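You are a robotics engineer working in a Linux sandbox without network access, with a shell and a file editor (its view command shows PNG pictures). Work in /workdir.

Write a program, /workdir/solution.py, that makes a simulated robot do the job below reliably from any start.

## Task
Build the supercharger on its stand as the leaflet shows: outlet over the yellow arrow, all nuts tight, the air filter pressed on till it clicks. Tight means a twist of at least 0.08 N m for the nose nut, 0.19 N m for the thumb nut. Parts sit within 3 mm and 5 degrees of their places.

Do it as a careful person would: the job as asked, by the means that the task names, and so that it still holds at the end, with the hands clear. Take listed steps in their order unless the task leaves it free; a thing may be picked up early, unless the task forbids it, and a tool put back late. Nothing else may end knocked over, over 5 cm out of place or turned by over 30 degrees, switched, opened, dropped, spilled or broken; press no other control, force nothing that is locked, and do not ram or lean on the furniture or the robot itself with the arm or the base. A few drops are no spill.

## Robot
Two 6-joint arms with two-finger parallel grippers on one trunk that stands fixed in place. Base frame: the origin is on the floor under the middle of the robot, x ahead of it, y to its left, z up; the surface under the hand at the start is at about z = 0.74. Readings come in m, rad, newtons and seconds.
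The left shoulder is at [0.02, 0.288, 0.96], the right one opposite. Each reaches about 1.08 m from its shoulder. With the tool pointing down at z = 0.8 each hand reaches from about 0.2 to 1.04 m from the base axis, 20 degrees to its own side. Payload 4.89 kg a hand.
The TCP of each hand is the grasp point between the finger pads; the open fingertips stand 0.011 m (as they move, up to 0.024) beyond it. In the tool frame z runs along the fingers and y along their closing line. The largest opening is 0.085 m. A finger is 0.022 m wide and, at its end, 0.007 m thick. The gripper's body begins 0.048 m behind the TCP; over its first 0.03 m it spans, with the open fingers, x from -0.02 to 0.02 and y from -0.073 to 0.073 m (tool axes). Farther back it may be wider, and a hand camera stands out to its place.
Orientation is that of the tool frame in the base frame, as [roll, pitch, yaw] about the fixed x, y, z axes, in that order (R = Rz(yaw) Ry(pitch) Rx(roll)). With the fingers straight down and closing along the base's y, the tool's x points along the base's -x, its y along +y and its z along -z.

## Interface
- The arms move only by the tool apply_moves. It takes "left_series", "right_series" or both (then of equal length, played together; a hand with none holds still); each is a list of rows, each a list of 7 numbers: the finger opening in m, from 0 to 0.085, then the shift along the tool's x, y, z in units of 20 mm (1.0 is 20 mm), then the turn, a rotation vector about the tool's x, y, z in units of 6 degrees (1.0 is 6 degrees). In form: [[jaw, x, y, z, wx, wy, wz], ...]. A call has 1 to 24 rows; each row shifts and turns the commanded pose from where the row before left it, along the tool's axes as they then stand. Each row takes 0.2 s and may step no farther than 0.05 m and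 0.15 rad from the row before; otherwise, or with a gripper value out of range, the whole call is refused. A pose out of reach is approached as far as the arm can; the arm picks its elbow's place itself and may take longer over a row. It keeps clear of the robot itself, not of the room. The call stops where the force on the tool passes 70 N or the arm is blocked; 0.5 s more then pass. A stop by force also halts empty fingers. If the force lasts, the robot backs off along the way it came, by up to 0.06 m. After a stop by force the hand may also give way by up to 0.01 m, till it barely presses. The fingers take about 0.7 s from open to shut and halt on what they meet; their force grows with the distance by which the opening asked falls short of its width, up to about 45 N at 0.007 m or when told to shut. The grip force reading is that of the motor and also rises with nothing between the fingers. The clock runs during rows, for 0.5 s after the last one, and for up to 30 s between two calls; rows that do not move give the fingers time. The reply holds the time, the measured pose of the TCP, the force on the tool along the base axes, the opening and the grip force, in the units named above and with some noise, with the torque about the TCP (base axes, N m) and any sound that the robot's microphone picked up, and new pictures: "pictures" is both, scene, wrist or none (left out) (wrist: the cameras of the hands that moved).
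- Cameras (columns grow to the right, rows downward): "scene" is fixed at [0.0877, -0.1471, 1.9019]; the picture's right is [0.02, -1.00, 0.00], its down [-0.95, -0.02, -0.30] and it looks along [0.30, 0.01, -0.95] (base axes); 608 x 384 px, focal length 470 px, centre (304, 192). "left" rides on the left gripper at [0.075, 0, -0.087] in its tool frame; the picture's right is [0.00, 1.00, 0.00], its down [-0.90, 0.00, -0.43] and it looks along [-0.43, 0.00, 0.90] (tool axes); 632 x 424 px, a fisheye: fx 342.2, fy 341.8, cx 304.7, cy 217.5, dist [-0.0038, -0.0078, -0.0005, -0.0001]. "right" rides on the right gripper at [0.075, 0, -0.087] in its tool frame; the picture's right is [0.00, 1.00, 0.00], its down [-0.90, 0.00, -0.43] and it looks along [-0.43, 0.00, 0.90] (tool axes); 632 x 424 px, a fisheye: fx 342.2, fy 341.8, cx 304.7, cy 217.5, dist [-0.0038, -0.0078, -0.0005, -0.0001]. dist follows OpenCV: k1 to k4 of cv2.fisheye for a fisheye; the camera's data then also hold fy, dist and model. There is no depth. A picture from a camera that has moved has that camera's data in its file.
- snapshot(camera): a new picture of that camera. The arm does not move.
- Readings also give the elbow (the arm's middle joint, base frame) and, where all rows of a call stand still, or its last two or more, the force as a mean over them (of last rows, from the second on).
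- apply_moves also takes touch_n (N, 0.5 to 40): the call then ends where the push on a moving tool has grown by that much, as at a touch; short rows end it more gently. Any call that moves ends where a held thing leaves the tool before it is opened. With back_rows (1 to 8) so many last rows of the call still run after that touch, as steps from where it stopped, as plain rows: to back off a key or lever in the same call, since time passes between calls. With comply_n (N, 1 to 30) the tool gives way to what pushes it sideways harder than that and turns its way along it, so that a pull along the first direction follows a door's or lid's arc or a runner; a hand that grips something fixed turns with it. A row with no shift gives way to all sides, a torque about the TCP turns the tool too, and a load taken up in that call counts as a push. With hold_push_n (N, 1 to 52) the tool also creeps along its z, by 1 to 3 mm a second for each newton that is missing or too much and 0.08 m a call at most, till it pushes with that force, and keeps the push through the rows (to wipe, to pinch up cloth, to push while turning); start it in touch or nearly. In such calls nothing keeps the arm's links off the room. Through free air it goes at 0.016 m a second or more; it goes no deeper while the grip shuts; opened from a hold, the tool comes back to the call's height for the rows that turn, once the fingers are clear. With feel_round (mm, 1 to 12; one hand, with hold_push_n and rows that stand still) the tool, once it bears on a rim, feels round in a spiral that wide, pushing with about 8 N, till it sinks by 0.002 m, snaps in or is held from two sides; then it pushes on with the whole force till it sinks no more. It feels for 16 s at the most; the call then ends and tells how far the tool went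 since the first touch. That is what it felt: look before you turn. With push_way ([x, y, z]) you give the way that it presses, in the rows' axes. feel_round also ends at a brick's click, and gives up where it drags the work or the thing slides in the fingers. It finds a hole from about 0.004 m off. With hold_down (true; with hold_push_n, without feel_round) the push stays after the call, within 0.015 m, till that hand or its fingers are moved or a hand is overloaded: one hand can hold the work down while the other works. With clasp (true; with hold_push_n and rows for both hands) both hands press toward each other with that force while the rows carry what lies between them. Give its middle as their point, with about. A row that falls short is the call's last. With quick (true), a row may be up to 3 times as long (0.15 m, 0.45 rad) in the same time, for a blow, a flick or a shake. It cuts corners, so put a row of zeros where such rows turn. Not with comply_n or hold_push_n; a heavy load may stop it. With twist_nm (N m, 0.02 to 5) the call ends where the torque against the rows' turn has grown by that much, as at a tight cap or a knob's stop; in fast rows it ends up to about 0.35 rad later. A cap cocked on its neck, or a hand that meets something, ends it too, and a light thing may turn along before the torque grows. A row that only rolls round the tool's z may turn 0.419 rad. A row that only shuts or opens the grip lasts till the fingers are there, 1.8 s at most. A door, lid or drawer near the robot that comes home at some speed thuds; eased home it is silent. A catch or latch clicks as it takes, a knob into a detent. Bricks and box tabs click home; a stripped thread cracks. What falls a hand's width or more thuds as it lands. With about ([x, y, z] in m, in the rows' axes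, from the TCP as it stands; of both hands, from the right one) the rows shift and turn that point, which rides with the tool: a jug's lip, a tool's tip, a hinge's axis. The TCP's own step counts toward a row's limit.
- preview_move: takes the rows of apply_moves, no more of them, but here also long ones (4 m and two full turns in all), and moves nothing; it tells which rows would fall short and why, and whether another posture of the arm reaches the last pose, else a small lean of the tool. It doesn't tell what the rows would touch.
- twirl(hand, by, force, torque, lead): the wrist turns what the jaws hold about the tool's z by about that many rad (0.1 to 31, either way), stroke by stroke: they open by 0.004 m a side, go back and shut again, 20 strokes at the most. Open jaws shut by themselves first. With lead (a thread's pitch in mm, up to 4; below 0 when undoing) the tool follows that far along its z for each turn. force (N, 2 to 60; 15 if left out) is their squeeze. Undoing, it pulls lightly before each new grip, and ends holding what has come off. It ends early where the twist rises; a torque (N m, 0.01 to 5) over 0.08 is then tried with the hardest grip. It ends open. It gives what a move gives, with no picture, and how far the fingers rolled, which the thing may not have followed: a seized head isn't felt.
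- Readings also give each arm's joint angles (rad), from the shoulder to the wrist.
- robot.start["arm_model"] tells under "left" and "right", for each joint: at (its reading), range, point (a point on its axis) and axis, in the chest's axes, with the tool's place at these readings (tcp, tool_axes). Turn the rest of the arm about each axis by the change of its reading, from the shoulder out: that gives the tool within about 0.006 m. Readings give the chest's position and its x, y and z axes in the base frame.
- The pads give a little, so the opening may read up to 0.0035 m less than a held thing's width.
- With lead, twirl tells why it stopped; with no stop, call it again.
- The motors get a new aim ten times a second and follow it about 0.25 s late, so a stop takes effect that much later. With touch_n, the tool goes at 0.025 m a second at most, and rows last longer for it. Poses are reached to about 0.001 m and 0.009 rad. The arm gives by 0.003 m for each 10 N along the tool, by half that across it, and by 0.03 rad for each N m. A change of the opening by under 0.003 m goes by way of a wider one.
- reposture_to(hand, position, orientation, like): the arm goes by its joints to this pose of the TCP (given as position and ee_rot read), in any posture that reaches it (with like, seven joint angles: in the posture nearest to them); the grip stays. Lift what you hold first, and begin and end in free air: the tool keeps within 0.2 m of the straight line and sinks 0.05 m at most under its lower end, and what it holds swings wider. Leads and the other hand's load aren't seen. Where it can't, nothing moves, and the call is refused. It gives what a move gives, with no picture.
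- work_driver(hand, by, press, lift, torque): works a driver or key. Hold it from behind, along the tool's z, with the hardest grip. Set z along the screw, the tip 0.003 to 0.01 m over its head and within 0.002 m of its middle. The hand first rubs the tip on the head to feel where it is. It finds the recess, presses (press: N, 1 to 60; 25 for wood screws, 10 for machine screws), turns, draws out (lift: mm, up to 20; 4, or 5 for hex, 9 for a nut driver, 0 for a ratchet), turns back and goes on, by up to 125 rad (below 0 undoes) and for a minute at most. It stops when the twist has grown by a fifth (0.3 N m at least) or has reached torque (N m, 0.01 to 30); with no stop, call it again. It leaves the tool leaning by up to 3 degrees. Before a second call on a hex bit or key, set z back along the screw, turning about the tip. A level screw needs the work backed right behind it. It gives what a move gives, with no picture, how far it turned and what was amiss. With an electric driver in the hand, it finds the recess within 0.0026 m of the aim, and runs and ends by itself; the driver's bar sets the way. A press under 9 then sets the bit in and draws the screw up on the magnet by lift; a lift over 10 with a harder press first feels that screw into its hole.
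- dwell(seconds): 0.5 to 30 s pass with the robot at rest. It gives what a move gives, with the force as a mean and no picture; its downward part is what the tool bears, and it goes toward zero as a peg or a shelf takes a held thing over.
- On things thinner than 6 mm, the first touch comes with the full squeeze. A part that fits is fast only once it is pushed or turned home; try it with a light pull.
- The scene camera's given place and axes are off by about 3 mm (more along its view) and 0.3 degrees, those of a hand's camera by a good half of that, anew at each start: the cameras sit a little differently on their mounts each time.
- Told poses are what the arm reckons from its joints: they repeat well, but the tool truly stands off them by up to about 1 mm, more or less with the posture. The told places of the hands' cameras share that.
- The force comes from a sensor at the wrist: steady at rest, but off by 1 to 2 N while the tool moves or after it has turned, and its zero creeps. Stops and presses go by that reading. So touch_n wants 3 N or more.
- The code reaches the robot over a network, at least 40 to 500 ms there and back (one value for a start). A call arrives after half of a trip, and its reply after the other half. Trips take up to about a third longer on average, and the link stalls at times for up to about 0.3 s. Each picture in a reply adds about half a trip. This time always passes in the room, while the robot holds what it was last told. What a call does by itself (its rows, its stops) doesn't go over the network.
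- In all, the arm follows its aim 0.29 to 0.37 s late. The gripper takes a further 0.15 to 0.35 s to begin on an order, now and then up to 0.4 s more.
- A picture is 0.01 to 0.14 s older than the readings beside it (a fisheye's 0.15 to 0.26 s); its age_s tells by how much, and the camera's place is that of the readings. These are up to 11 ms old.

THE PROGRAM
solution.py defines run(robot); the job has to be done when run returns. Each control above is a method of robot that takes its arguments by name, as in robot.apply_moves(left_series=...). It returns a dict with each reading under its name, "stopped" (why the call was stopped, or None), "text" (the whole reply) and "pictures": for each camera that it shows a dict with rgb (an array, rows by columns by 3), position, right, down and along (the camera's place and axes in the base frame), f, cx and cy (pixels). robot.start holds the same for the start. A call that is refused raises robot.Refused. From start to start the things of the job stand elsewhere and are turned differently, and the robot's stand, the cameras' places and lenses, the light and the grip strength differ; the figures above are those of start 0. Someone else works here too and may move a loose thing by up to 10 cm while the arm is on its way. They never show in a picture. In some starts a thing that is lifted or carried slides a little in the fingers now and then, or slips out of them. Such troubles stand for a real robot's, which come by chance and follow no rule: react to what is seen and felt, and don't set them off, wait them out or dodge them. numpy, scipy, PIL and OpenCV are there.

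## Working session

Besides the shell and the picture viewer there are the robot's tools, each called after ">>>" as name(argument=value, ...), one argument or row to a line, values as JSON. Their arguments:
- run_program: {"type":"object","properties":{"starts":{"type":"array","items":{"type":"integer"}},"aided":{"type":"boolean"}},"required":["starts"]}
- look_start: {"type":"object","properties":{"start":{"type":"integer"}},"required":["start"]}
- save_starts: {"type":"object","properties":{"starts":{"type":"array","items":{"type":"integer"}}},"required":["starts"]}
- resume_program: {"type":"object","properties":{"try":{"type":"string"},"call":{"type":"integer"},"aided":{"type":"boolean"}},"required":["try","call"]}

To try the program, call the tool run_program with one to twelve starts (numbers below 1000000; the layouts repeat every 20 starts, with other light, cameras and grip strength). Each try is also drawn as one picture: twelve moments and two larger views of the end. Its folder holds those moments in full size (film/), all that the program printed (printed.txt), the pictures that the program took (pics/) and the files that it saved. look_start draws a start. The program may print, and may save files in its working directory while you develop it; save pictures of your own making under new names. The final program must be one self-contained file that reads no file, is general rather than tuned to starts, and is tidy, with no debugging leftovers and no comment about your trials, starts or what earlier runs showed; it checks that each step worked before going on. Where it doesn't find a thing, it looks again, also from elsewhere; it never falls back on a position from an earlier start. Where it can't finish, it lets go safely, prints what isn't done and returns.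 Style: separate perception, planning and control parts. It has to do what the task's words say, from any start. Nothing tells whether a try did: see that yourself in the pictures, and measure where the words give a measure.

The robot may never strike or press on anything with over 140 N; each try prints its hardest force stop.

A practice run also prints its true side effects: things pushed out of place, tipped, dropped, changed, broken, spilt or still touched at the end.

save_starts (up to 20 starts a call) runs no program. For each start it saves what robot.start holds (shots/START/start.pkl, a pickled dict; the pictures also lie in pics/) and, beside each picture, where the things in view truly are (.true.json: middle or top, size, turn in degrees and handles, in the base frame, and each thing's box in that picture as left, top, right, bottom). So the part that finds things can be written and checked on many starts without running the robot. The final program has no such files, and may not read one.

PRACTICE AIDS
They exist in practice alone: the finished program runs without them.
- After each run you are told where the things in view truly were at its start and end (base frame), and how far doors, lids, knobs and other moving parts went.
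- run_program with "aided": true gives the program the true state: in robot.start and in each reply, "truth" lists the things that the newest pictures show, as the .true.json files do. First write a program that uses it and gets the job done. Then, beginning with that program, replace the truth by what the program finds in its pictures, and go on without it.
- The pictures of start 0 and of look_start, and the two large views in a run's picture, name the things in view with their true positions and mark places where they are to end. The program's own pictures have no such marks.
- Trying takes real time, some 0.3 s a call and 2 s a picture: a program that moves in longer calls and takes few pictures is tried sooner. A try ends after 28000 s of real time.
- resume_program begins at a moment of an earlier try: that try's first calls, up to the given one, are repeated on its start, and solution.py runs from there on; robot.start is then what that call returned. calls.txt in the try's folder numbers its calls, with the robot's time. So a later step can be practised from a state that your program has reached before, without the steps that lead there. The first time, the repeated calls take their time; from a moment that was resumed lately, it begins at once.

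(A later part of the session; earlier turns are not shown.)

```bash
cd /workdir && cat src/60_job.py
```

```text
# ======================================================================
# The job
# ======================================================================

STEEP_LOOK = 13 * DEG       # how far off the upright the camera sees its target
SLANT_LOOK = 30 * DEG


@dataclass
class Hold:
    """A part in a hand."""
    arm: Arm
    part: Part
    width: float
    grip: Frame        # the part in the tool's frame
    seen: Fit          # the same, as the hand's camera last saw it

    @property
    def load(self):
        return self.grip.to_world(self.part.kind.shape.shell(5 * MM)[0])

    @property
    def frame(self):
        return self.arm.frame.carry(self.grip)


class Job:
    TRIES = 10
    LOOKOUT_Z = 1.06

    def __init__(self, robot):
        self.robot = robot
        self.arms = {side: Arm(robot, side) for side in ("right", "left")}
        self.reaches = {side: arm.reach for side, arm in self.arms.items()}
        self.arm = self.bench = None
        self.steps = list(LEAFLET_STEPS)
        self.lookout_yaws = itertools.cycle([0.0, 50 * DEG, -50 * DEG])
        self.doubts = []

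    # ----- getting about

    def park(self, arm):
        rest = Pose(np.array([0.40, np.copysign(0.50, arm.reach.base[1]), 1.12]), 0.0)
        if self.bench:
            arm.travel(rest, Room(self.bench))
        else:
            arm.move(arm.pose.at(max(arm.pose.p[2], self.LOOKOUT_Z)))
            arm.go(rest, swing=True)

    def use(self, side):
        """Only one arm is over the bench at a time."""
        if self.arm and self.arm.side != side:
            self.park(self.arm)
        self.arm = self.arms[side]
        return self.arm

    def look_at(self, target, z, yaw=None, slant=STEEP_LOOK):
        """A list with a picture of the target, or an empty one if there is no place to look from."""
        room = Room(self.bench)
        for rise in (0, 0.03, 0.06, 0.09):
            pose = self.arm.reach.vantage(target, z + rise, yaw, slant)
            if pose and room.for_arm(self.arm.reach, pose, WIDEST) > 15 * MM:
                self.arm.jaws = WIDEST
                self.arm.travel(pose, room)
                return [self.arm.look()]
        return []

    # ----- taking stock

    def locate_stand(self):
        """Looks for the stand with the scene camera, and failing that with each hand's."""
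        stand = find_stand([View(self.robot.snapshot(camera="scene")["pictures"]["scene"])])
        for arm in self.arms.values():
            if not stand:
                arm.go(Pose(np.array([0.55, arm.reach.base[1] / 3, 1.15]), 0.0, 15 * DEG), swing=True)
                stand = find_stand([arm.look()])
                self.park(arm)
        if not stand:
            raise Setback("the stand is not to be seen")
        return stand

    def look_over_half(self, yaw=0.0):
        outward = np.sign(self.arm.reach.base[1])
        return [view for ahead, aside in ((0.15, 0.30), (-0.13, 0.26))
                for view in self.look_at(self.bench.stand.origin + (ahead, outward * aside, 0), self.LOOKOUT_Z, yaw)]

    def survey_side(self, arm):
        """Looks over one half of the bench, and learns this arm's camera on the stand."""
        middle, wide = self.bench.stand.origin, self.look_over_half()
        bearing = arm.reach.bearing(middle)
        close = self.look_at(middle, self.LOOKOUT_Z, bearing + wrap(45 * DEG - bearing, 90 * DEG))
        for roll in (0, -2.1, 2.1):
            arm.travel(Pose(middle + 0.19 * UP, bearing + roll), Room(self.bench))
            close.append(arm.look())
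        fit = calibrate(self.bench.stand, close)
        arm.mount, arm.stand, self.bench.stand = fit.mount, fit.frame, fit.frame
        return [view.remounted(arm.mount) for view in wide + close]

    def survey(self):
        for arm in self.arms.values():
            self.park(arm)
        self.bench = Bench(self.locate_stand())
        views = [view for side in self.arms for view in self.survey_side(self.use(side))]
        wide = [view for view in views if view.tool.origin[2] > self.LOOKOUT_Z - 0.02]
        self.bench.find_outline(wide)
        self.bench.find_leaflet(wide)
        self.bench.take_stock(views, self.bench.stand.origin, Bench.RANGE)

    def look_round(self, target, z, yaw=0.0):
        """Pictures of a target from two sides."""
        return [view for turn in (-1, 1)
                for view in self.look_at(target, z, self.arm.reach.bearing(target) + yaw + turn, SLANT_LOOK)]

    def look_for(self, kind):
        """Looks for a lost part: round the hand first, then all over the bench, from new angles each time."""
        bench, yaw = self.bench, next(self.lookout_yaws)
        near = at_height(self.arm.frame.origin, bench.top)
        views = self.look_round(near, bench.top + 0.24, yaw)
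        bench.take_stock(views, near, 0.2, toppled=True, least=bench.PLAIN)
        self.inspect(kind)
        if bench.missing(kind):
            for side in sorted(self.arms, key=lambda side: side != self.arm.side):
                self.use(side)
                views += self.look_over_half(yaw) + self.look_at(bench.stand.origin, self.LOOKOUT_Z, yaw, SLANT_LOOK)
            bench.take_stock(views, bench.stand.origin, bench.RANGE, toppled=True)
            self.inspect(kind)

    def inspect(self, kind):
        """Has a close look at each part of a kind that may not rest as it is thought to."""
        for part in [part for part in self.bench.loose if part.kind is kind and not part.sure]:
            handy = min(self.arms.values(), key=lambda arm: gap(part.middle, arm.reach.base) - 0.3 * (arm is self.arm))
            self.use(handy.side)
            views = self.look_round(part.middle, part.middle[2] + 0.12, next(self.lookout_yaws) / 2)
            self.bench.reconsider(part, views)

    def keep_track(self, kind):
        """Makes sure of where all the parts of a kind are."""
        self.inspect(kind)
        if self.bench.missing(kind):
            self.look_for(kind)

    # ----- picking

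    def choose(self, parts, seat):
        """The best plan that the robot can also carry out."""
        for _, plan in itertools.islice(ranked_plans(self.bench, self.reaches, parts, seat, self.arm.side), 200):
            before, home = hover(plan.part, plan.pick, plan.width), plan.home
            over = home.shifted(seat.way_out * (seat.stroke + 0.02))
            z = max(before.p[2], over.p[2])
            if self.use(plan.side).can_reach([before.at(z), plan.pick, plan.pick.at(z), over.at(z), home]):
                return plan
        raise NoWay("there is no way to take it to its place")

    def candidates(self, seat):
        """The parts that could go to a seat; one that is stuck on it comes first."""
        self.keep_track(seat.kind)
        parts = [part for part in self.bench.loose if part.kind is seat.kind]
        if not parts:
            raise Setback("it is not to be seen")
        return [part for part in parts if gap(part.middle, seat.frame.origin) < 5 * MM] or parts

    def approach(self, parts, seat):
        """Has a close look at the handiest of the parts, and plans its move."""
        plan = self.choose(parts, seat)
        middle, yaw, slant = plan.part.middle, plan.pick.yaw, STEEP_LOOK
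        if plan.part.kind is SPACER and plan.part.frame.upright:
            yaw, slant = yaw + np.copysign(90 * DEG, wrap(self.arm.reach.bearing(middle) - yaw)), SLANT_LOOK
        views = self.look_at(middle, max(self.bench.top + 0.19, plan.pick.p[2] + 0.08), yaw, slant)
        for view in views:
            self.bench.review(view, plan.part)
        if plan.part not in self.bench.loose:
            self.bench.balked.append(plan.pick)
            raise Setback("it is no longer where it was")
        return self.choose([plan.part], seat), views

    def pick(self, plan, earlier_views):
        arm, part, width = self.arm, plan.part, plan.width
        part.sure = False
        arm.jaws = arm.spread = min(width + SPARE, WIDEST)
        arm.travel(hover(part, plan.pick, width), Room(self.bench))
        seen = self.bench.check(part, arm.look(), *earlier_views)
        if not seen:
            raise Setback("it is no longer where it was")
        pick, part.frame = Pose.nearest(seen.frame.carry(part.frame.relative(plan.pick.frame))), seen.frame
        if room_round(self.bench, part, lowest_tip(pick, width)).for_hand(pick, arm.jaws) < 1.5 * MM:
            raise Setback("there is too little room for the fingers")
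        arm.settle(hover(part, pick, width))
        if not arm.feel(pick, 5, stride=5 * MM):
            arm.settle(pick)
        elif np.linalg.norm(arm.frame.origin - pick.p) > 3 * MM:
            raise Setback("the fingers met something on the way in")
        if not arm.shut_on(width):
            raise Setback("the fingers did not get hold of it")
        view = arm.look()
        held = pinched(part, view)
        self.bench.loose.remove(part)
        arm.heard.clear()
        return Hold(arm, part, width, view.tool.relative(centred(held, view.tool)),
                    seen_grip(part.kind, view.tool.relative(held.frame), view))

    @staticmethod
    def check_grip(hold):
        """Follows the part if it has slid in the fingers."""
        now = seen_grip(hold.part.kind, hold.seen.frame, hold.arm.look(), hold.seen.support)
        if hold.seen.frame.distance_to(now.frame) > 1.5 * MM and now.support > 0.45:
            hold.grip, hold.seen = now.frame.carry(hold.seen.frame.relative(hold.grip)), now

    # ----- fitting

    def carry(self, hold, seat, place):
        """Brings the part to just short of its seat; gives the pose in which it will be home."""
        arm, ahead = hold.arm, seat.way_out * (seat.stroke + 20 * MM)
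        arm.move(arm.pose.shifted(0.03 * UP), stride=0.012)
        arm.travel(tool_pose(place, hold.grip).shifted(ahead), Room(self.bench), hold.load)
        self.check_grip(hold)
        home = tool_pose(place, hold.grip)
        arm.settle(home.shifted(seat.way_out * (seat.stroke + 5 * MM)))
        return home

    @staticmethod
    def slide_on(arm, seat, home, end):
        """Feels the part along its way in, to so far short of home; gives how far short it stays."""
        def short(point):
            return float((point - home.p) @ seat.way_out)

        legs = (seat.stroke - 16 * MM, 2 * MM), (end + 5 * MM, 5 * MM)      # how far in, and in what strides
        start, searches = arm.pose, 0
        for _ in range(16):
            before, aimed = short(arm.frame.origin), short(arm.pose.p)
            way, stride = next((leg for leg in legs if end < leg[0] < min(before, aimed) - 2 * MM), (end, 2 * MM))
            beyond = 3 * MM * (way <= seat.lead)
            touched = arm.feel(start.shifted(seat.way_out * (way - beyond - short(start.p))), 8, stride)
            now = short(arm.frame.origin)
            if now < end + 2 * MM and (touched or way == end):
                break
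            if (touched or way == end) and before - now < MM:
                if searches == 2 or searches and now < end + 5 * MM:
                    break
                arm.feel_round(-seat.way_out)
                searches += 1
                if np.linalg.norm(np.cross(arm.frame.origin - home.p, seat.way_out)) > 7 * MM:
                    break
            start = arm.give_way(seat.way_out) if touched else arm.pose
        return short(arm.frame.origin)

    @staticmethod
    def press(arm, seat, force):
        """Pushes a part on along its way with that force, and eases off again."""
        arm.feel(arm.pose.shifted(-seat.way_out * 0.02), force, MM)
        arm.move(arm.pose.shifted(arm.force @ seat.way_out * 0.15 * MM * seat.way_out))

    def click_on(self, arm, seat):
        for force in (15, 25, 35):
            if not arm.clicked:
                self.press(arm, seat, force)
        if not arm.clicked and not arm.feel(arm.pose.shifted(seat.way_out * 5 * MM), 5, MM):
            raise Setback("it did not click on")

    @staticmethod
    def stand_up(hold, seat, home):
        """Brings a leaning hand upright round a nut that rests on its thread; gives the new home pose."""
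        arm = hold.arm
        upright = pinch(seat.frame.origin + seat.kind.hold * UP, home.yaw, 0.0, hold.width)
        if abs(home.tilt) < 3 * DEG or not arm.reach.allows(upright, upright.shifted(0.04 * UP)):
            return home
        arm.set_jaws(hold.width + 8 * MM)
        arm.go(upright.shifted(seat.lead * UP))
        return upright

    def screw(self, hold, seat, home):
        """Runs a nut down and tightens it; gives the twist that it took."""
        arm, axis = hold.arm, seat.frame.origin
        arc = turning_arc(arm.reach, room_at(self.bench, seat, None), arm.pose, axis, hold.width + 8 * MM)
        crank = Crank(arm, axis, hold.width, arc, home.p[2])
        crank.turn(2 * np.pi * (seat.lead / PITCH + 0.3))
        twist, margin = 0.0, 0.04
        for _ in range(14):
            was_down, twist = twist > 0.7 * seat.twist, max(twist, crank.tighten(seat.twist + 0.09))
            if twist > seat.twist + margin or "crack" in arm.heard:
                break
            # Pads that slip on a nut that is down still drive it on by its corners in long, hard strokes.
            crank.turn(5.0 if was_down else 2.0, hard=was_down)
            margin -= 0.02 * was_down
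        return twist

    def fit(self, hold, seat, place):
        """Takes a held part home, and makes it fast if it is a nut or clicks on."""
        arm, name = hold.arm, seat.kind.name
        home = self.carry(hold, seat, place)
        end = max(shortfall(seat, home, hold.width), seat.lead)
        if isinstance(seat, Spare):
            arm.feel(home.shifted((end - MM) * UP), 5)
            return
        short = self.slide_on(arm, seat, home, end)
        if seat.push == "click" and arm.clicked:
            return
        guided = end + 10 * MM if seat.kind.symmetry else seat.stroke - 8 * MM
        if short > max(end + 3 * MM, guided * seat.by_weight):
            raise Setback("it would not go on")
        if short > end + 3 * MM:
            arm.feel(home.shifted(short * seat.way_out), 8)
        if seat.push == "click":
            self.click_on(arm, seat)
        elif seat.push:
            self.press(arm, seat, 15)
        elif seat.lead:
            twist = self.screw(hold, seat, self.stand_up(hold, seat, home))
            if twist < seat.twist or "crack" in arm.heard:
                self.doubts.append(f"a {name} is not tight: it took {twist:.2f} N m")

    def put_back(self, hold, seat):
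        """Draws a part off its seat and sets it down where it came from."""
        arm, rest = hold.arm, tool_pose(hold.part.frame, hold.grip)
        if gap(arm.frame.origin, rest.p) > 0.01:
            off = seat.stroke + 0.035 - (hold.frame.origin - seat.frame.origin) @ seat.way_out
            if off > 0 and np.hypot(*seat.frame.to_local(hold.frame.origin)[:2]) < 0.015:
                arm.feel(arm.pose.shifted(seat.way_out * off), 25, 5 * MM)
                self.check_grip(hold)
                rest = tool_pose(hold.part.frame, hold.grip)
            arm.travel(rest.shifted(0.05 * UP), Room(self.bench), hold.load)
        arm.feel(rest.shifted(-2 * MM * UP), 5, 4 * MM)
        self.bench.loose.append(hold.part)

    def height_on_seat(self, seat, place):
        """How far from home a part sits on its seat, by eye and from other sides too if need be; None if not there."""
        kind, middle, yaw = seat.kind, Part(seat.kind, place).middle, self.arm.pose.yaw
        views = [self.arm.look()]
        for turn in (100 * DEG, -100 * DEG, None):
            support, off = self.bench.seating(kind, place, seat.way_out, views)
            if support > 0.6 and off < 4 * MM:
                return 0.0
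            views += self.look_at(middle, middle[2] + 0.08, yaw + turn, SLANT_LOOK) if turn else []
        higher, more, way = max((*self.bench.seating(kind, place.shifted(way * seat.way_out), seat.way_out, views), way)
                                for way in np.arange(3 * MM, seat.stroke + 8 * MM, 5 * MM))
        return way + more if higher > 0.65 and (higher > support + 0.15 or off > 4 * MM) else None

    def confirm(self, seat, place, fitted):
        """Makes sure that a part that was fitted, or else was dropped over its seat, is home."""
        kind, height = seat.kind, self.height_on_seat(seat, place)
        if height is None:
            self.look_for(kind)
            if not fitted or not self.bench.missing(kind):
                raise Setback("it fell off")
        elif height < 4 * MM and (fitted or seat.by_weight):
            return
        elif not (fitted and seat.lead):
            self.bench.loose.append(Part(kind, place.shifted(height * seat.way_out)))
            raise Setback("it stuck on its way in")
        self.doubts.append(f"a {kind.name} could not be seen at its place")

    def transfer(self, parts, step):
        """Takes one of the parts to a seat that is given from the stand; gives that part at its new place."""
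        plan, views = self.approach(parts, step.on(self.bench.stand))
        arm, fitted = self.arm, True
        seat, place = step.on(arm.stand), arm.stand.carry(self.bench.stand.relative(plan.place))
        self.bench.balked += [plan.pick, plan.home]
        hold = self.pick(plan, views)
        try:
            self.fit(hold, seat, place)
        except Setback:
            if not arm.empty:
                self.put_back(hold, seat)
                raise
            if gap(hold.frame.origin, place.origin) > 0.05:
                raise
            fitted = False
        arm.let_go()
        if not isinstance(seat, Spare):
            self.confirm(seat, place, fitted)
        del self.bench.balked[-2:]
        return Part(seat.kind, plan.place, sure=not isinstance(seat, Spare))

    def recover(self, kind, setback):
        print(f"{kind.name}: {setback}")
        with suppress(Setback):
            self.arm.let_go()

    def set_aside(self, parts):
        """Takes one of the parts to a free place; if they offer no hold at all, they are looked for anew."""
        spare = spare_seat(self.bench, parts)
        for tipping in (True, False):
            with suppress(NoWay):
                self.bench.loose.append(self.transfer(parts, replace(spare, tipping=tipping)))
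                return
        self.bench.forget(parts)
        raise Setback("it offers no hold")

    def clear_stand(self):
        """Sets aside the parts that stand on the stand's own plate, where they would soon be boxed in."""
        bench = self.bench
        for _ in range(self.TRIES):
            kind = next((part.kind for part in bench.loose if bench.on_stand(part)), None)
            if not kind:
                return
            try:
                self.keep_track(kind)
                parts = [part for part in bench.loose if part.kind is kind and bench.on_stand(part)]
                if parts:
                    self.set_aside(parts)
            except Setback as setback:
                self.recover(kind, setback)

    def try_step(self, step):
        """Fits a part, or else brings one to where it can be picked for that; tells whether the step is done."""
        parts = self.candidates(step.on(self.bench.stand))
        try:
            self.bench.seated.append(self.transfer(parts, step))
            return True
        except NoWay:
            self.set_aside(parts)
            return False

    def do_step(self, step):
        earlier_doubts = len(self.doubts)
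        for _ in range(self.TRIES):
            del self.doubts[earlier_doubts:]
            try:
                if self.try_step(step):
                    return
            except Setback as setback:
                self.recover(step.kind, setback)
        raise Setback(f"the {step.kind.name} could not be fitted")

    def build(self):
        try:
            self.survey()
            self.clear_stand()
            while self.steps:
                self.do_step(self.steps[0])
                self.steps.pop(0)
            print("All the steps of the leaflet were carried out.")
        except Setback as setback:
            print(f"Stopped: {setback}. Not done: {', '.join(step.kind.name for step in self.steps)}.")
        for doubt in self.doubts:
            print(f"Not sure of this: {doubt}.")
        if self.arm:
            with suppress(Setback):
                self.park(self.arm)


def run(robot):
    Job(robot).build()
```

```bash
cd /workdir && cat src/40_plan.py
```

```text
# ======================================================================
# Planning
# ======================================================================

class Reach:
    """Closed-form kinematics of one arm in its elbow-up posture."""
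    ROLL_LIMIT = 2.85
    NEAREST_WRIST = 0.17
    LIMB_RADIUS = 0.06

    def __init__(self, model, chest):
        point, axis = np.array(model["point"]), np.array(model["axis"])
        self.base = point[0] + chest
        self.upper_arm, self.forearm = np.linalg.norm(np.cross(point[[3, 4]] - point[[1, 3]], axis[1]), axis=1)
        self.offset = float((point[5] - point[0]) @ axis[1])
        self.wrist_link = abs(float((point[6] - point[5]) @ axis[5]))
        self.tool_link = abs(float((np.array(model["tcp"]) - point[5]) @ axis[6]))
        self.stretches = np.array([self.NEAREST_WRIST, self.upper_arm + self.forearm - 8 * MM])

    def wrist(self, pose):
        """Heading of the arm's plane, and the wrist's last two joints as seen from the arm's base."""
        along = pose.frame.axes[:, 2]
        last = pose.p - self.tool_link * along - self.base
        radius = max(np.hypot(*last[:2]), abs(self.offset) + 1e-6)
        bearing = np.arctan2(last[1], last[0]) - np.arcsin(self.offset / radius)
        return bearing, last - self.wrist_link * unit(np.cross(along, heading(bearing + np.pi / 2))), last

    def solve(self, pose):
        """Heading of the arm's plane, distance of the wrist from the shoulder, roll of the tool."""
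        bearing, wrist, last = self.wrist(pose)
        x_axis, _, z_axis = pose.frame.axes.T
        roll = np.arctan2(np.cross(last - wrist, -x_axis) @ z_axis, (last - wrist) @ -x_axis)
        return bearing, float(np.hypot(wrist @ heading(bearing), wrist[2])), float(roll)

    def limbs(self, pose):
        """Points along the middle of the wrist and the forearm."""
        bearing, wrist, last = self.wrist(pose)
        cuff = wrist - self.offset * heading(bearing + np.pi / 2)
        stretch = np.linalg.norm(cuff)
        cosine = (self.upper_arm ** 2 + stretch ** 2 - self.forearm ** 2) / (2 * self.upper_arm * stretch)
        rise = np.arctan2(cuff[2], cuff @ heading(bearing)) + np.arccos(np.clip(cosine, -1, 1))
        elbow = self.upper_arm * (np.cos(rise) * heading(bearing) + np.sin(rise) * UP)
        links = np.linspace(last, wrist, 4), np.linspace(wrist, cuff, 5), np.linspace(cuff, elbow, 12)
        return self.base + np.vstack(links)

    def allows(self, *poses):
        for pose in poses:
            _, stretch, roll = self.solve(pose)
            if not self.stretches[0] < stretch < self.stretches[1] or abs(roll) > self.ROLL_LIMIT:
                return False
        return True

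    def bearing(self, point):
        return self.solve(Pose(point, 0.0))[0]

    def unwound_yaw(self, pose):
        """The pose's yaw, counted so that going from one to another keeps the wrist off its stop."""
        bearing, _, roll = self.solve(pose)
        return bearing - roll + wrap(pose.yaw - bearing + roll)

    def within(self, pose):
        """A pose drawn in or pushed out on the level, as far as it takes to be in reach."""
        bearing, wrist, _ = self.wrist(pose)
        out, limits = wrist @ heading(bearing), np.sqrt(np.maximum(self.stretches ** 2 - wrist[2] ** 2, 0))
        return pose.shifted((np.clip(out, *limits) - out) * heading(bearing))

    def between(self, a, b, share, swing):
        """A pose on the way from a to b: on the straight line, or swinging round the arm's base within reach."""
        p = a.p + share * (b.p - a.p)
        if swing:
            ends = [complex(*(end.p - self.base)[:2]) for end in (a, b)]
            radius = abs(ends[0]) + share * (abs(ends[1]) - abs(ends[0]))
            angle = np.angle(ends[0]) + share * np.angle(ends[1] / ends[0])
            p = at_height(self.base + radius * heading(angle), p[2])
        yaw = (1 - share) * self.unwound_yaw(a) + share * self.unwound_yaw(b)
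        pose = Pose(p, yaw, a.tilt + share * (b.tilt - a.tilt))
        return self.within(pose) if swing else pose

    def vantage(self, target, z, yaw, slant):
        """A pose at that height from which the hand's camera has the target so far off the tool's axis, or None."""
        for yaw in ([] if yaw is None else [yaw]) + [self.bearing(target)]:
            for tilt in sorted(np.arange(-25, 56, 5) * DEG, key=abs):
                camera = Pose(np.zeros(3), yaw, tilt).frame.to_world(CAMERA)
                ahead = (z + camera[2] - target[2]) * np.tan(tilt + slant)
                pose = Pose(at_height(target - camera - ahead * heading(yaw), z), yaw, tilt)
                if self.allows(pose):
                    return pose
        return None


class Room:
    """How much room there is round the things on the bench."""
    AMPLE = 20 * MM

    def __init__(self, bench, but=None, keep=lambda points: slice(None)):
        things = [(STAND, bench.stand), (RACK, bench.rack), (LEAFLET, bench.leaflet)]
        things += [(part.kind.shape, part.frame) for part in bench.loose + bench.seated if part is not but]
        points = np.vstack([frame.to_world(shape.shell(8 * MM if shape is LEAFLET else 3 * MM)[0])
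                            for shape, frame in things if frame])
        self.tree, self.bench = cKDTree(points[keep(points)]), bench

    def around(self, points, radius=0.0):
        return min(self.AMPLE, self.tree.query(points, distance_upper_bound=self.AMPLE + radius)[0].min() - radius)

    def for_hand(self, pose, opening):
        points = pose.frame.to_world(hand_points(round(opening / MM)))
        body = points[np.linalg.norm(points - pose.p, axis=1) > 0.08]
        return min(self.around(points), body[:, 2].min() - self.bench.top)

    def for_limbs(self, reach, pose):
        limbs = reach.limbs(pose)
        return min(self.around(limbs, reach.LIMB_RADIUS), limbs[:, 2].min() - reach.LIMB_RADIUS - self.bench.top)

    def for_arm(self, reach, pose, opening):
        """The room round hand and limbs. Nothing is known beside the bench, so the wrist must stay within its span."""
        if not self.bench.spans(reach.limbs(pose)[:9]):
            return 0.0
        return min(self.for_hand(pose, opening), self.for_limbs(reach, pose))

    def height_across(self, reach, a, b, body):
        """The lowest height at which the arm, with the points of hand and load, swings from a to b well clear."""
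        turn = abs(reach.unwound_yaw(a) - reach.unwound_yaw(b))
        z = max(a.p[2], b.p[2])
        swept = [reach.between(a.at(z), b.at(z), share, True)
                 for share in np.linspace(0, 1, 3 + int(gap(a.p, b.p) / 0.025 + turn / 0.25))]
        rise = max(0.0, self.bench.top + 0.085 - min(pose.frame.to_world(body)[:, 2].min() for pose in swept))
        while rise < 0.3 and any(min(self.around(pose.frame.to_world(body)), self.for_limbs(reach, pose)) < 0.012
                                 for pose in (pose.shifted(rise * UP) for pose in swept)):
            rise += 0.01
        return z + rise


@dataclass(frozen=True, eq=False)
class Seat:
    """Where a part belongs. It comes in against the z axis of the frame."""
    kind: Kind
    frame: Frame
    stroke: float          # how far from home it first meets what it goes on or into
    sill: float = 0.0      # the fingertips must stay so far over its foot
    lead: float = 0.0      # for a nut: how far from home its thread takes
    twist: float = 0.0     # for a nut: the twist that counts as tight, in N m
    push: str = ""         # for a part that is pushed home: "press" or "click"
    LEEWAY = 4 * MM        # the least room that a plan leaves round the hand

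    @property
    def way_out(self):
        return self.frame.axes[:, 2]

    @property
    def by_weight(self):
        """Whether the part goes home and stays there by its own weight."""
        return not self.lead and not self.push

    def on(self, stand):
        return replace(self, frame=stand.carry(self.frame))

    @cached_property
    def choices(self):
        """All ways of sitting there that are equally good."""
        return [self.frame.carry(turn).carry(flip) for turn in turns(self.kind.symmetry or 24)
                for flip in [Frame()] + [Frame(UP * self.kind.height, HEADFIRST)] * self.kind.reversible]

    def holds(self, part):
        """Grasps for taking a part there, with their costs. A short part that is on its side is stood up first."""
        return [(0.0, *grasp) for grasp in grasps(part) if part.frame.upright or part.kind.height > 40 * MM]

    def places(self, plan):
        """Where a part that is picked that way may end, with the costs."""
        return [(0.0, place) for place in self.choices]


@dataclass(frozen=True, eq=False)
class Spare(Seat):
    """Free places on the bench, where a part is set down as it was, or else tipped toward the way it has to be."""
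    spots: tuple = ()      # in the seat's frame, the best first
    tipping: bool = False
    LEEWAY = 2.5 * MM

    def holds(self, part):
        return [(cost, pick, width) for cost, some in ((0.0, grasps(part)), (3.0, makeshift_grasps(part)))
                for pick, width in some if not self.tipping or tips_toward_use(part, pick)]

    def places(self, plan):
        rest = resting(self.kind, tipped(plan.part, plan.pick) if self.tipping else plan.part.frame.axes)
        return [(0.5 * rank, self.frame.carry(turn.shifted(spot)).carry(rest))
                for rank, spot in enumerate(self.spots) for turn in turns(12)]


def seat_for(kind, height, meets, at=(0, 0, 0), yaw=0.0, sill=0, lead=0, **fastening):
    """An upright Seat, from heights over the bench in millimetres."""
    return Seat(kind, Frame(mm(*at) + mm(0, 0, height), rot_z(yaw)), *mm(meets - height, sill, lead), **fastening)


# The seats are given from the stand, whose yellow arrow points along its -y.
LEAFLET_STEPS = [
    seat_for(ROTOR, 2, 26),
    seat_for(STATOR, 20, 146),
    seat_for(JACKET, 23, 146),
    *[seat_for(SPACER, 26, 144, stud) for stud in STUDS],
    seat_for(PLATE, 81, 146),
    seat_for(BEARING, 87, 146, sill=13.5),
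    seat_for(SEAL, 89, 146),
    seat_for(COLLAR, 99, 146, sill=7.5),
    seat_for(WHEEL, 109, 146),
    seat_for(NOSE_NUT, 135.5, 146, lead=6.3, twist=0.08),
    seat_for(VOLUTE, 89, 155, yaw=-90 * DEG),
    *[seat_for(THUMB_NUT, 124.5, 144, stud, lead=6.5, twist=0.19) for stud in STUDS],
    Seat(COUPLER, Frame(mm(-46.5, -74.8, 108), rot_z(-90 * DEG) @ LYING), 36 * MM, push="press"),
    seat_for(FILTER, 147, 159, push="click")]

PITCH = 1 * MM
SPARE = 12 * MM         # the jaws open so much wider than a part
STEEPEST = 52 * DEG


def pinch(point, yaw, tilt, width):
    """The pose in which pads that are shut to a width have their lowest corner level with a point between them."""
    inset = PAD_HALF_WIDTH * (1 - 0.8 * min(abs(tilt) / (45 * DEG), 1))
    tips = (point + np.sign(tilt) * (PAD_HALF_WIDTH * np.cos(tilt) - inset) * heading(yaw)
            + PAD_HALF_WIDTH * abs(np.sin(tilt)) * UP)
    pose = Pose(tips, yaw, tilt)
    return pose.shifted(-fingertip(width) * pose.frame.axes[:, 2])


def lowest_tip(pose, width):
    return pose.p[2] - fingertip(width) * np.cos(pose.tilt) - PAD_HALF_WIDTH * abs(np.sin(pose.tilt))


def hold_points(part):
    """Where the fingertips go on a part, and the width between the pads there."""
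    kind, axis = part.kind, part.frame.axes[:, 2]
    if part.frame.upright:
        width = kind.width if kind.reversible or axis[2] > 0 else 2 * kind.radius
        return [part.middle + (kind.hold - kind.height / 2) * UP], width
    offsets = {side * max(kind.hold + 3 * MM - kind.height / 2, 0) for side in (1, -1)[:1 + kind.reversible]}
    return [part.middle + offset * axis - min(kind.radius - 1.5 * MM, 10 * MM) * UP for offset in offsets], kind.width


def headings(part):
    """The yaws in which the pads face the round side of a part."""
    if part.frame.upright:
        return part.frame.yaw + np.arange(0, 360, 15) * DEG
    return np.arctan2(part.frame.axes[1, 2], part.frame.axes[0, 2]) + np.array([0, np.pi])


def grasps(part):
    """Poses in which the fingers can shut on a part, each with the width between them."""
    points, width = hold_points(part)
    tilts = (0, 8, 16, 24, 34, 45) if part.frame.upright else (0, 15, 30, 39, 45, 51)
    return [(pinch(point, yaw, tilt * DEG, width), width)
            for tilt in sorted({*tilts, *np.negative(tilts)}) for yaw in headings(part) for point in points]


def makeshift_grasps(part):
    """Grasps that are only good for getting a part out of a tight spot: shallow, off centre or by its ends."""
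    kind, (points, width) = part.kind, hold_points(part)
    depth = part.middle[2] + (kind.height / 2 - 5 * MM if part.frame.upright else -1.2 * MM) - points[0][2]
    rises = {0.0, float(np.clip(depth, 0, 9 * MM)) * (not (kind.tapers and part.frame.upright))}
    ways = [(point, yaw, width) for point in points for yaw in headings(part)]
    if not part.frame.upright and kind.height + SPARE < WIDEST:
        ways += [(at_height(part.middle, points[0][2]), yaw + 90 * DEG, kind.height) for yaw in headings(part)]
    return [(pinch(point + rise * UP + aside * heading(yaw), yaw, tilt * DEG, width), width)
            for point, yaw, width in ways for rise in rises for aside in mm(-7, 0, 7)
            for tilt in ((0, -16, 16) if part.frame.upright else (0, -16, 16, -34, 34))]


def tipped(part, pick):
    """The axes of a part after a quarter turn, in which the hand goes from leaning one way to leaning the other."""
    line, along = pick.frame.axes.T[1:]
    return Rotation.from_rotvec(np.copysign(90 * DEG, np.cross(along, -UP) @ line) * line).as_matrix() @ part.frame.axes


def tips_toward_use(part, pick):
    """Whether a grasp can tip a part a quarter turn nearer to the way in which it is best picked for its seat."""
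    def quarters_off(axes):
        rise = round(axes[2, 2])
        return abs(rise) if part.kind in (ROTOR, COUPLER) else 1 - (abs(rise) if part.kind.reversible else rise)

    return abs(pick.tilt) > 90 * DEG - STEEPEST and quarters_off(tipped(part, pick)) < quarters_off(part.frame.axes)


def hover(part, pick, width):
    """The pose just short of the part from which the fingers go straight in."""
    top = part.middle[2] + (part.kind.height / 2 if part.frame.upright else part.kind.radius)
    return pick.shifted(-pick.frame.axes[:, 2] * (top + 0.015 - lowest_tip(pick, width)) / np.cos(pick.tilt))


def tool_pose(place, grip):
    """The pose of the tool that brings a part held with that grip to a place."""
    pose = Pose.nearest(place.carry(grip.inverse))
    return pose.shifted(place.origin - pose.frame.to_world(grip.origin))


def shortfall(seat, home, width):
    """How far short of home the hand must let go, to keep its tips over the sill and its palm off the post."""
    if not seat.frame.upright:
        return 0.0
    foot = seat.frame.origin[2]
    return max(0.0, foot + seat.sill - lowest_tip(home, width), foot + seat.stroke + 3 * MM - PALM - home.p[2])


@dataclass(frozen=True)
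class Plan:
    side: str
    part: Part
    pick: Pose
    width: float
    place: Frame = None     # which of the seat's choices the part takes

    @property
    def home(self):
        return tool_pose(self.place, self.pick.frame.relative(self.part.frame))


class Planner:
    """Ways for either arm to take a part to a seat."""

    def __init__(self, bench, reaches, part, seat):
        self.reaches, self.part, self.seat, self.balked = reaches, part, seat, bench.balked
        self.at_pick = lru_cache(maxsize=None)(lambda level: room_round(bench, part, level))
        self.at_seat = room_at(bench, seat, part)
        self.seat_costs, self.onward_costs = {}, {}

    def posture_cost(self, side, pick):
        reach = self.reaches[side]
        return 3 * abs(pick.tilt) + 0.15 * abs(reach.solve(pick)[2]) + 4 * abs(self.part.middle[1] - reach.base[1])

    def crowding_cost(self, plan, room, poses):
        """The cost of having little room in these poses, and of trying again where the first one came to nothing."""
        least = min(room.for_arm(self.reaches[plan.side], pose, plan.width + SPARE) for pose in poses)
        balks = sum(poses[0].frame.distance_to(pose.frame) < 0.025 for pose in self.balked)
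        return np.inf if least < self.seat.LEEWAY else 4 * (1 - least / Room.AMPLE) ** 3 + 2 * balks

    def pick_cost(self, plan):
        poses = plan.pick, hover(plan.part, plan.pick, plan.width)
        if not self.reaches[plan.side].allows(*poses, plan.pick.shifted(0.1 * UP)):
            return np.inf
        return self.crowding_cost(plan, self.at_pick(round(lowest_tip(plan.pick, plan.width), 4)), poses)

    def seat_cost(self, plan):
        seat, reach = self.seat, self.reaches[plan.side]
        tool = plan.place.carry(self.part.frame.relative(plan.pick.frame))
        if abs(tool.axes[2, 1]) > 0.03 or -tool.axes[2, 2] < np.cos(STEEPEST):
            return np.inf
        home = Pose.nearest(tool)
        key = (plan.side, *np.round([*home.p * 500, *heading(home.yaw) * 20, home.tilt * 20]))
        if key not in self.seat_costs:
            short = shortfall(seat, home, plan.width)
            ends = [home.shifted(seat.way_out * way) for way in (short, seat.stroke + 0.02)]
            swings = [ends[0].swung(angle, seat.frame.origin) for angle in (-0.8, 0.8) if seat.lead]
            self.seat_costs[key] = np.inf if not reach.allows(*ends, *swings) else (
                self.crowding_cost(plan, self.at_seat, ends) + 0.15 * abs(reach.solve(home)[2]) + 30 * short)
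        return self.seat_costs[key]

    def onward_cost(self, plan):
        """For a part that is left on its side: the cost of the grasp with which it can be stood up from there."""
        left = Part(self.part.kind, plan.place)
        if left.frame.upright or left.kind is COUPLER:
            return 0.0
        key = tuple(np.round([*left.middle * 100, *left.frame.axes[:, 2] * 10]))
        if key not in self.onward_costs:
            self.onward_costs[key] = min(
                self.pick_cost(Plan(side, left, pick, width)) for pick, width in grasps(left) for side in self.reaches
                if np.isclose(abs(pick.tilt), 45 * DEG) and (left.kind.reversible or tipped(left, pick)[2, 2] > 0))
        return self.onward_costs[key]

    def plans(self, side_in_use):
        """Yields whole plans with their costs, the cheapest first; each cost is worked out only when its turn comes."""
        order, stages = itertools.count(), [self.pick_cost, self.seat_cost, self.onward_cost]
        queue = [(cost + self.posture_cost(side, pick) + 0.4 * (side != side_in_use), next(order), 0,
                  Plan(side, self.part, pick, width))
                 for cost, pick, width in self.seat.holds(self.part) for side in self.reaches]
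        heapq.heapify(queue)
        while queue:
            cost, _, stage, plan = heapq.heappop(queue)
            if stage == len(stages):
                yield cost, plan
                continue
            cost += stages[stage](plan)
            if np.isfinite(cost):
                for more, place in [(0.0, plan.place)] if plan.place else self.seat.places(plan):
                    heapq.heappush(queue, (cost + more, next(order), stage + 1, replace(plan, place=place)))


def room_round(bench, part, level):
    """The room for a hand that picks a part with its fingertips at a level, leaving out what is under them."""
    return Room(bench, part, lambda points: points[:, 2] > level - MM)


def room_at(bench, seat, part):
    """The room for a hand at a seat, leaving out what is under its fingertips or between them."""
    sill = seat.frame.origin[2] + max(seat.sill, seat.kind.hold) - MM if seat.frame.upright else bench.top
    return Room(bench, part, lambda points: (points[:, 2] > sill)
                & (np.hypot(*seat.frame.to_local(points)[:, :2].T) > seat.kind.width / 2))


def ranked_plans(bench, reaches, parts, seat, side_in_use):
    planners = [Planner(bench, reaches, part, seat).plans(side_in_use) for part in parts]
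    return heapq.merge(*planners, key=lambda item: item[0])


def spare_seat(bench, parts):
    """Places near the stand with room all round, to which one of the parts can be taken; given from the stand."""
    spots = bench.spots(0.02, bench.stand.origin, 0.35)
    inside = np.all([bench.outline.find_simplex((spots + 0.1 * heading(a))[:, :2]) >= 0 for a in QUARTERS], axis=0)
    spots = spots[inside & (spots[:, 2] == bench.top)]
    tree = Room(bench, parts[0] if len(parts) == 1 else None).tree
    room = np.minimum(tree.query(spots + 0.02 * UP)[0], tree.query(spots + 0.15 * UP)[0] - 0.06)
    merit = np.minimum(room, 0.08) - 0.1 * np.linalg.norm(spots - bench.stand.origin, axis=1)
    best = []
    for _ in range(8):
        best.append(bench.stand.to_local(spots[merit.argmax()]))
        merit[np.linalg.norm(spots - spots[merit.argmax()], axis=1) < 0.07] -= 1
    return Spare(parts[0].kind, Frame(best[0]), 0.0, sill=MM, spots=tuple(best - best[0]))


def turning_arc(reach, room, pose, axis, opening):
    """How far a hand on a nut can swing back, and on, about the nut's axis."""
    def farthest(step):
        angle = 0.0
        while abs(angle) < 2 * np.pi:
            swung = pose.swung(angle + step, axis)
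            if not reach.allows(swung) or room.for_arm(reach, swung, opening) < Seat.LEEWAY:
                break
            angle += step
        return angle

    return farthest(0.1), farthest(-0.1)
```

```bash
cd /workdir && cat dev/wrap.py dev/drops2.py mk.sh dev/ed.py; grep -n "kind.shape" src/*; sed -n 1,308p src/00_head.py | grep -n "crisp\|def \|class " | head -70
```

```text
# dev recorder; exec'd after the sources.  CFG = dict(stop=n steps, resume=path, after=callable)
import pickle,sys,time as _t,io,traceback,os
np.set_printoptions(precision=1,suppress=True,linewidth=200)
_KN={k.name:k for k in PLAINEST_FIRST}; _SH={'STAND':STAND}
class Rec:
    def __init__(s,robot): s.r=robot; s.start=robot.start; s.Refused=robot.Refused; s.n=0; s.log=[]; s.t=robot.start['time_s']; s.truth=robot.start.get('truth'); s.f=open('trace.txt','a')
    def note(s,*a): print(*a,file=s.f); s.f.flush()
    def __getattr__(s,name):
        fn=getattr(s.r,name)
        def call(**k):
            fr=sys._getframe(1); tags=[]
            while fr and len(tags)<6:
                if fr.f_code.co_name not in ('play','call','<lambda>','<listcomp>','w'): tags.append(fr.f_code.co_name)
                fr=fr.f_back
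            s.n+=1
            try: r=fn(**k)
            except s.Refused as e: s.note(s.n,'REFUSED',name,tags,e); raise
            s.t=r.get('time_s',s.t); s.truth=r.get('truth') or s.truth
            lite={a:b for a,b in r.items() if a!='pictures'}; lite['pictures']={c:{a:b for a,b in p.items() if a!='rgb'} for c,p in (r.get('pictures') or {}).items()}
            s.log.append((s.n,name,tags,k,lite))
            side='left' if 'left_series' in k or k.get('hand')=='left' else 'right'; line='%d t%.0f %s'%(s.n,s.t,'<'.join(tags[:3]))
            if side+'_position' in r and name!='preview_move':
                line+=' %s n%d p%s F%s T%s o%.1f'%(side[0],len(k.get(side+'_series',[])),np.array(r[side+'_position'])*1e3,np.array(r[side+'_ft_force']),(np.array(r[side+'_ft_torque'])*1e3).round().astype(int),r[side+'_opening']*1e3)
                line+=''.join(' %s=%s'%(a,str(b)[:140]) for a,b in r.items() if b is not None and (a=='stopped' or a not in s.start and 'mean' not in a and 'allow' not in a and 'stopped in' not in a))
            elif name=='preview_move' and 'fall short' in r['text']: line+=' '+r['text'][:150]
            s.note(line); return r
        return call
class Pk(pickle.Pickler):
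    def persistent_id(s,o):
        if isinstance(o,Kind): return ('kind',o.name)
        if isinstance(o,Rec): return ('robot',0)
        if isinstance(o,type) and o.__name__ in globals() and globals()[o.__name__] is o and o.__module__==Frame.__module__: return ('cls',o.__name__)
def _dump(o):
    if isinstance(o,Kind): return ('K',o.name)
    if isinstance(o,Rec): return ('R',)
    if isinstance(o,(Frame,Part,Bench,Arm,Reach,Seat,Pose,Job,Hold,Plan)): return ('O',type(o).__name__,{a:_dump(b) for a,b in vars(o).items() if a not in ('reply','choices','lookout_yaws') and not callable(b) and not(a=='frame' and isinstance(o,Pose))})
    if isinstance(o,list): return ('L',[_dump(x) for x in o])
    if isinstance(o,dict): return ('D',{a:_dump(b) for a,b in o.items()})
    return ('V',o)
def _load(d,rec=None):
    if d[0]=='K': return _KN[d[1]]
    if d[0]=='R': return rec
    if d[0]=='O':
        o=object.__new__(globals()[d[1]]); o.__dict__.update({a:_load(b,rec) for a,b in d[2].items()}); return o
    if d[0]=='L': return [_load(x,rec) for x in d[1]]
    if d[0]=='D': return {a:_load(b,rec) for a,b in d[1].items()}
    return d[1]
def _truth_of(rec,kind,p):
    nm={'spacer':'long spacer','bearing':'sealed bearing'}.get(kind.name,kind.name)
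    c=[t for t in rec.truth or [] if t['name']==nm]
    return min(c,key=lambda t:np.linalg.norm(np.array(t['centre'])-p)) if c else None
class _Stop(BaseException): pass
def run(robot):
    rec=Rec(robot)
    if CFG.get('resume'):
        f=os.path.dirname(CFG['resume'])+'/start.pkl'; s0=pickle.load(open(f,'rb')); rec.start={**s0,**robot.start,'pictures':s0['pictures']}
    pickle.dump({**rec.start,'pictures':{c:{a:b for a,b in p.items() if a!='rgb'} for c,p in rec.start['pictures'].items()}},open('start.pkl','wb'))
    job=Job(rec); looks=rec.looks=[]; T0=_t.time()
    if CFG.get('resume'):
        n,d=pickle.load(open(CFG['resume'],'rb')); old=_load(d,rec); rec.n=n
        job.bench=old.bench; job.bench.__dict__.setdefault('cradle',None); job.steps=list(LEAFLET_STEPS[len(LEAFLET_STEPS)-len(old.steps):]); job.arm=job.arms[old.arm.side]
        for s_,a in job.arms.items(): o=old.arms[s_]; a.mount,a.stand,a.jaws,a.tool_in_camera=o.mount,o.stand,o.jaws,o.tool_in_camera
    def wrapm(cls,name,post):
        f=getattr(cls,name)
        def w(*a,**k):
            r=f(*a,**k); post(r,*a,**k); return r
        setattr(cls,name,w)
    def wrapf(name,post):
        f=globals()[name]
        def w(*a,**k):
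            r=f(*a,**k); post(r,*a,**k); return r
        globals()[name]=w
    def ck(*a,**k):
        done=len(LEAFLET_STEPS)-len(job.steps)+(1 if len(a)>2 else 0); steps=job.steps; job.steps=list(LEAFLET_STEPS[done:])
        pickle.dump((rec.n,_dump(job)),open('ck%02d.pkl'%done,'wb')); job.steps=steps
        msg='== done %d call %d t%.0f real %.0f'%(done,rec.n,rec.t,_t.time()-T0)
        if len(a)>2 and rec.truth:
            p=job.bench.seated[-1]; t=_truth_of(rec,p.kind,p.middle)
            if t: msg+=' %s truth-seat %s tilt %s'%(p.kind.name,(np.array(t['centre'])-p.middle)*1e3,t['tilt'])
        elif len(a)<=2: msg+=' '+' '.join('%s%d'%(p.kind.name.split()[-1][:3],p.merit*100) for p in job.bench.loose)
        rec.note(msg); save()
        if done>=CFG.get('stop',99): raise _Stop
    def save(): pickle.dump((rec.log,looks),open('log.pkl','wb'))
    wrapm(Job,'survey',ck); wrapm(Job,'clear_stand',lambda *a:rec.note('== cleared call %d'%rec.n)); wrapm(Job,'do_step',ck)
    wrapm(Arm,'look',lambda v,arm:looks.append((rec.n,arm.side,rec.log[-1][2],_dump(v.tool),arm.opening,_dump(arm.mount),_dump(arm.stand),_dump(job.bench))))
    def chk(r,b,part,*view):
        q=r or part; t=_truth_of(rec,part.kind,q.middle); rec.note('   check',part.kind.name,bool(r),'%.2f'%q.merit,'moved %.1f'%(gap(q.middle,part.middle)*1e3),(q.middle-t['centre'])*1e3 if t else '')
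    wrapm(Bench,'check',chk)
    def tr(kind,grip,view):
        m=view.tool.carry(grip).to_world(UP*kind.height/2); t=_truth_of(rec,kind,m)
        return 'true-seen %s tilt %s'%((np.array(t['centre'])-m)@view.tool.axes*1e3,t['tilt']) if t else ''
    def sg(r,kind,grip,view,*a,**k):
        rec.note('   seen_grip',kind.name,'at',r.frame.origin*1e3,'d',(r.frame.origin-grip.origin)*1e3,'rot %.1f'%(Rotation.from_matrix(r.frame.axes@grip.axes.T).as_rotvec()[1]/DEG),'sup %.2f'%r.support,tr(kind,r.frame,view)); looks.append((rec.n,'grip',kind.name,_dump(grip),_dump(r.frame)))
    wrapf('seen_grip',sg)
    wrapm(Bench,'seating',lambda r,b,k,*a:rec.note('   seating',k.name,'%.2f %+.1f'%(r[0],r[1]*1e3)))
    wrapm(Crank,'tighten',lambda r,*a:rec.note('   twist %.2f'%r))
    _so=Job.slide_on
    def so(arm,seat,home,end):
        r=_so(arm,seat,home,end); rec.note('   slid',seat.kind.name,'short %.1f end %.1f'%(r*1e3,end*1e3)); return r
    Job.slide_on=staticmethod(so)
    def pr(*a): rec.note('   PRINT',*a); sys.stdout.write('%d '%rec.n+' '.join(map(str,a))+'\n')
    globals()['print']=lambda *a,**k: pr(*a) if not k else __import__('builtins').print(*a,**k)
    wrapm(Job,'choose',lambda p,*a:rec.note('   plan',p.part.kind.name,p.side,'yaw %.0f tilt %.0f > yaw %.0f tilt %.0f'%(wrap(p.pick.yaw)/DEG,p.pick.tilt/DEG,p.home.yaw/DEG,p.home.tilt/DEG)))
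    if CFG.get('resume'): job.survey=lambda:None
    try:
        if CFG.get('before'): CFG['before'](job,rec)
        else: job.build()
    except _Stop: pass
    except Exception: print(traceback.format_exc()[-1500:])
    finally: save()
    if CFG.get('after'):
        try: CFG['after'](job,rec)
        finally: save()

def drops(job,rec):
    rng=np.random.default_rng(int(abs(rec.start['right_position'][0])*1e7+abs(rec.start['left_position'][1])*1e6)%99991+CFG.get('seed',0))
    state=dict(drop=False,hold=None); carry=Job.carry; travel=Arm.travel; seen=set()
    def carry2(self,hold,seat,place):
        key=len(job.steps); state.update(hold=hold,drop=key not in seen and not isinstance(seat,Spare) and rng.random()<CFG['p'].get(hold.part.kind.name,CFG['p']['*'])); seen.add(key)
        try: return carry(self,hold,seat,place)
        finally: state['drop']=False
    def travel2(arm,goal,room,load=None):
        if load is None or not state['drop']: return travel(arm,goal,room,load)
        state['drop']=False; hold=state['hold']
        z=room.height_across(arm.reach,arm.pose,goal,np.vstack([hand_points(round(arm.jaws/MM)),load]))
        if z>arm.pose.p[2]+3*MM: arm.move(arm.pose.at(z),swing=True)
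        start=arm.pose; steps=arm.steps_along(lambda s:arm.reach.between(start,goal.at(z),s,True),.048,.145)[:24]
        i=int(rng.uniform(0,1)*len(steps)); steps=steps[:i+2]; S=arm.series(steps); rows=S[arm.side+'_series']
        for r in rows[i:]: r[0]=min(hold.width+5*MM,WIDEST)
        arm.read(rec.apply_moves(**S,pictures='none')); arm.follow_aim(steps); j=arm.jaws; arm.set_jaws(hold.width+5*MM); arm.set_jaws(j)
        rec.note('## DROP',hold.part.kind.name,'row %d at'%i,(hold.frame.origin-job.bench.stand.origin)*1e3,'call',rec.n)
        if arm.holds(hold.width): rec.note('## still held'); arm.carried=hold.width; return travel(arm,goal,room,load)
        raise Setback('it slipped in the fingers')
    Job.carry=carry2; Arm.travel=travel2
    Job.screw=lambda self,hold,seat,home:1.0
    confirm=Job.confirm
    Job.confirm=lambda self,seat,place,fitted:confirm(self,seat,place.shifted(seat.lead*UP*fitted),fitted)
    lf=Job.look_for
    def look_for(self,kind):
        lf(self,kind); rec.note('## looked',kind.name,'missing',self.bench.missing(kind),[('%s z%.0f m%.2f'%((p.middle-self.bench.stand.origin)*1e3,p.frame.axes[2,2],p.merit)) for p in self.bench.loose if p.kind is kind],'call',rec.n)
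        pickle.dump((rec.log,rec.looks),open('log.pkl','wb'))
    Job.look_for=look_for; Job.TRIES=6
    job.build()
#!/bin/bash
# ./mk.sh final | ./mk.sh 'dict(stop=3)' [extra.py]
cd /workdir; cat src/*.py > main.py
if [ "$1" = final ]; then cp main.py solution.py; else { cat main.py; echo; [ -n "$2" ] && cat "$2"; echo "CFG=${1:-dict()}"; cat dev/wrap.py; } > solution.py; fi
python3 -m py_compile solution.py && python3 -m pyflakes main.py 2>/dev/null; wc -l main.py
def sub(f,a,b):
    f='/workdir/src/'+[x for x in __import__('os').listdir('/workdir/src') if x.startswith(f)][0]
    s=open(f).read(); assert s.count(a)==1,(f,a[:60],s.count(a)); open(f,'w').write(s.replace(a,b))
def between(f,a,b,new):
    f='/workdir/src/'+[x for x in __import__('os').listdir('/workdir/src') if x.startswith(f)][0]
    s=open(f).read(); assert s.count(a)==1,(f,a,s.count(a)); i=s.index(a); j=s.index(b,i+1) if b else len(s); open(f,'w').write(s[:i]+new+s[j:])
src/30_bench.py:16:        return self.kind.shape.placed(self.frame)
src/30_bench.py:42:    return Part(part.kind, part.frame.turned(rot_z(np.pi), part.frame.to_world(painted_middle(part.kind.shape))))
src/30_bench.py:50:    fit = fit_edges(kind.shape, part.frame, views, [4 * MM, 4 * MM, 0, 0, 0, turn], reaches=reaches)
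src/30_bench.py:51:    colour = likeness(kind.shape, fit.frame.origin[None], fit.frame.axes, views)[0]
src/30_bench.py:64:    fit = fit_edges(part.kind.shape, centred(part, view.tool), [view], spread, axes=rot_z(view.tool.yaw))
src/30_bench.py:83:        fit = fit_edges(kind.shape, guess, [view], [*mm(0.5, 0.5, 3), 0, 0.04, 0], reaches=(7, 4, 2), axes=level)
src/30_bench.py:84:        return replace(fit, support=fit.support * min(edge_length(kind.shape, fit.frame, view) / whole, 1))
src/30_bench.py:86:    fit = fit_edges(kind.shape, last, [view], [*mm(0.2, 0.3, 2), 0, 0.005, 0], reaches=(4, 3, 2), axes=level)
src/30_bench.py:88:        pads, whole = view.tool.to_world(mm(0, 0, 10)), edge_length(kind.shape, last, view)
src/30_bench.py:219:                 for _, frame in search(kind.shape, ways, spots, step, views, self.missing(kind) + 2)]
src/30_bench.py:260:                                  for _, frame in search(part.kind.shape, [part.frame], around, 2 * MM, [view], 2)]
src/30_bench.py:271:        shape = Shape(*kind.shape.solids, among=assembly.placed(place.inverse))
src/40_plan.py:99:        things += [(part.kind.shape, part.frame) for part in bench.loose + bench.seated if part is not but]
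src/60_job.py:22:        return self.grip.to_world(self.part.kind.shape.shell(5 * MM)[0])
30:def rot_z(angle):
35:def rot_y(angle):
40:def wrap(angle, period=2 * np.pi):
44:def heading(angle):
48:def unit(v):
52:def gap(a, b):
57:def at_height(p, z):
61:def mm(*values):
65:def grid(*ticks):
70:class Frame:
76:    def yaw(self):
80:    def upright(self):
85:    def inverse(self):
88:    def to_world(self, points):
91:    def to_local(self, points):
94:    def carry(self, inner):
97:    def relative(self, outer):
100:    def step_to(self, other):
105:    def distance_to(self, other):
108:    def stepped(self, step):
111:    def shifted(self, by):
114:    def turned(self, turn, about):
119:class Pose:
126:    def nearest(cls, frame):
131:    def frame(self):
134:    def shifted(self, by):
137:    def at(self, z):
140:    def swung(self, angle, about):
144:def outside_by(excess):
149:def circle(radius, z):
156:def segment(a, b):
164:class Tube:
165:    """A cylinder about the z axis of its frame; crisp names those of its edges that show in a picture."""
171:    crisp: str
175:    def bounds(self):
179:    def hull(self):
182:    def distance(self, q, hollow):
187:    def edges(self, eye):
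189:                 for end, z in (("foot", self.low), ("top", self.high)) if end in self.crisp]
191:        for z, end_shows in ends if "outline" in self.crisp else ():
196:        if span > self.radius and "sides" in self.crisp:
204:class Ball:
210:    def bounds(self):
214:    def hull(self):
217:    def distance(self, q, hollow):
220:    def edges(self, eye):
227:class Box:
230:    crisp: str
234:    def hull(self):
237:    def distance(self, q, hollow):
240:    def edges(self, eye):
243:                if not i & bit and ("sides" if bit == 1 else "top" if i & 1 else "foot") in self.crisp]
246:def tube(radius, low, high, paint, bore=0, crisp="top sides foot", at=(0, 0, 0), axes=np.eye(3)):
248:    return Tube(*mm(radius, low, high, bore), paint, crisp, Frame(mm(*at), axes))
251:def box(x, y, z, paint, crisp="top sides foot", axes=np.eye(3)):
253:    return Box(np.sort(np.array([x, y, z]).T * MM, axis=0), paint, crisp, Frame(axes=axes))
256:class Shape:
259:    def __init__(self, *solids, among=()):
262:    def placed(self, frame):
266:    def distance(self, points, hollow=True):
270:    def shell(self, step, offset=0.0):
289:    def hides(self, points, eye):
295:    def edges(self, eye):
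```

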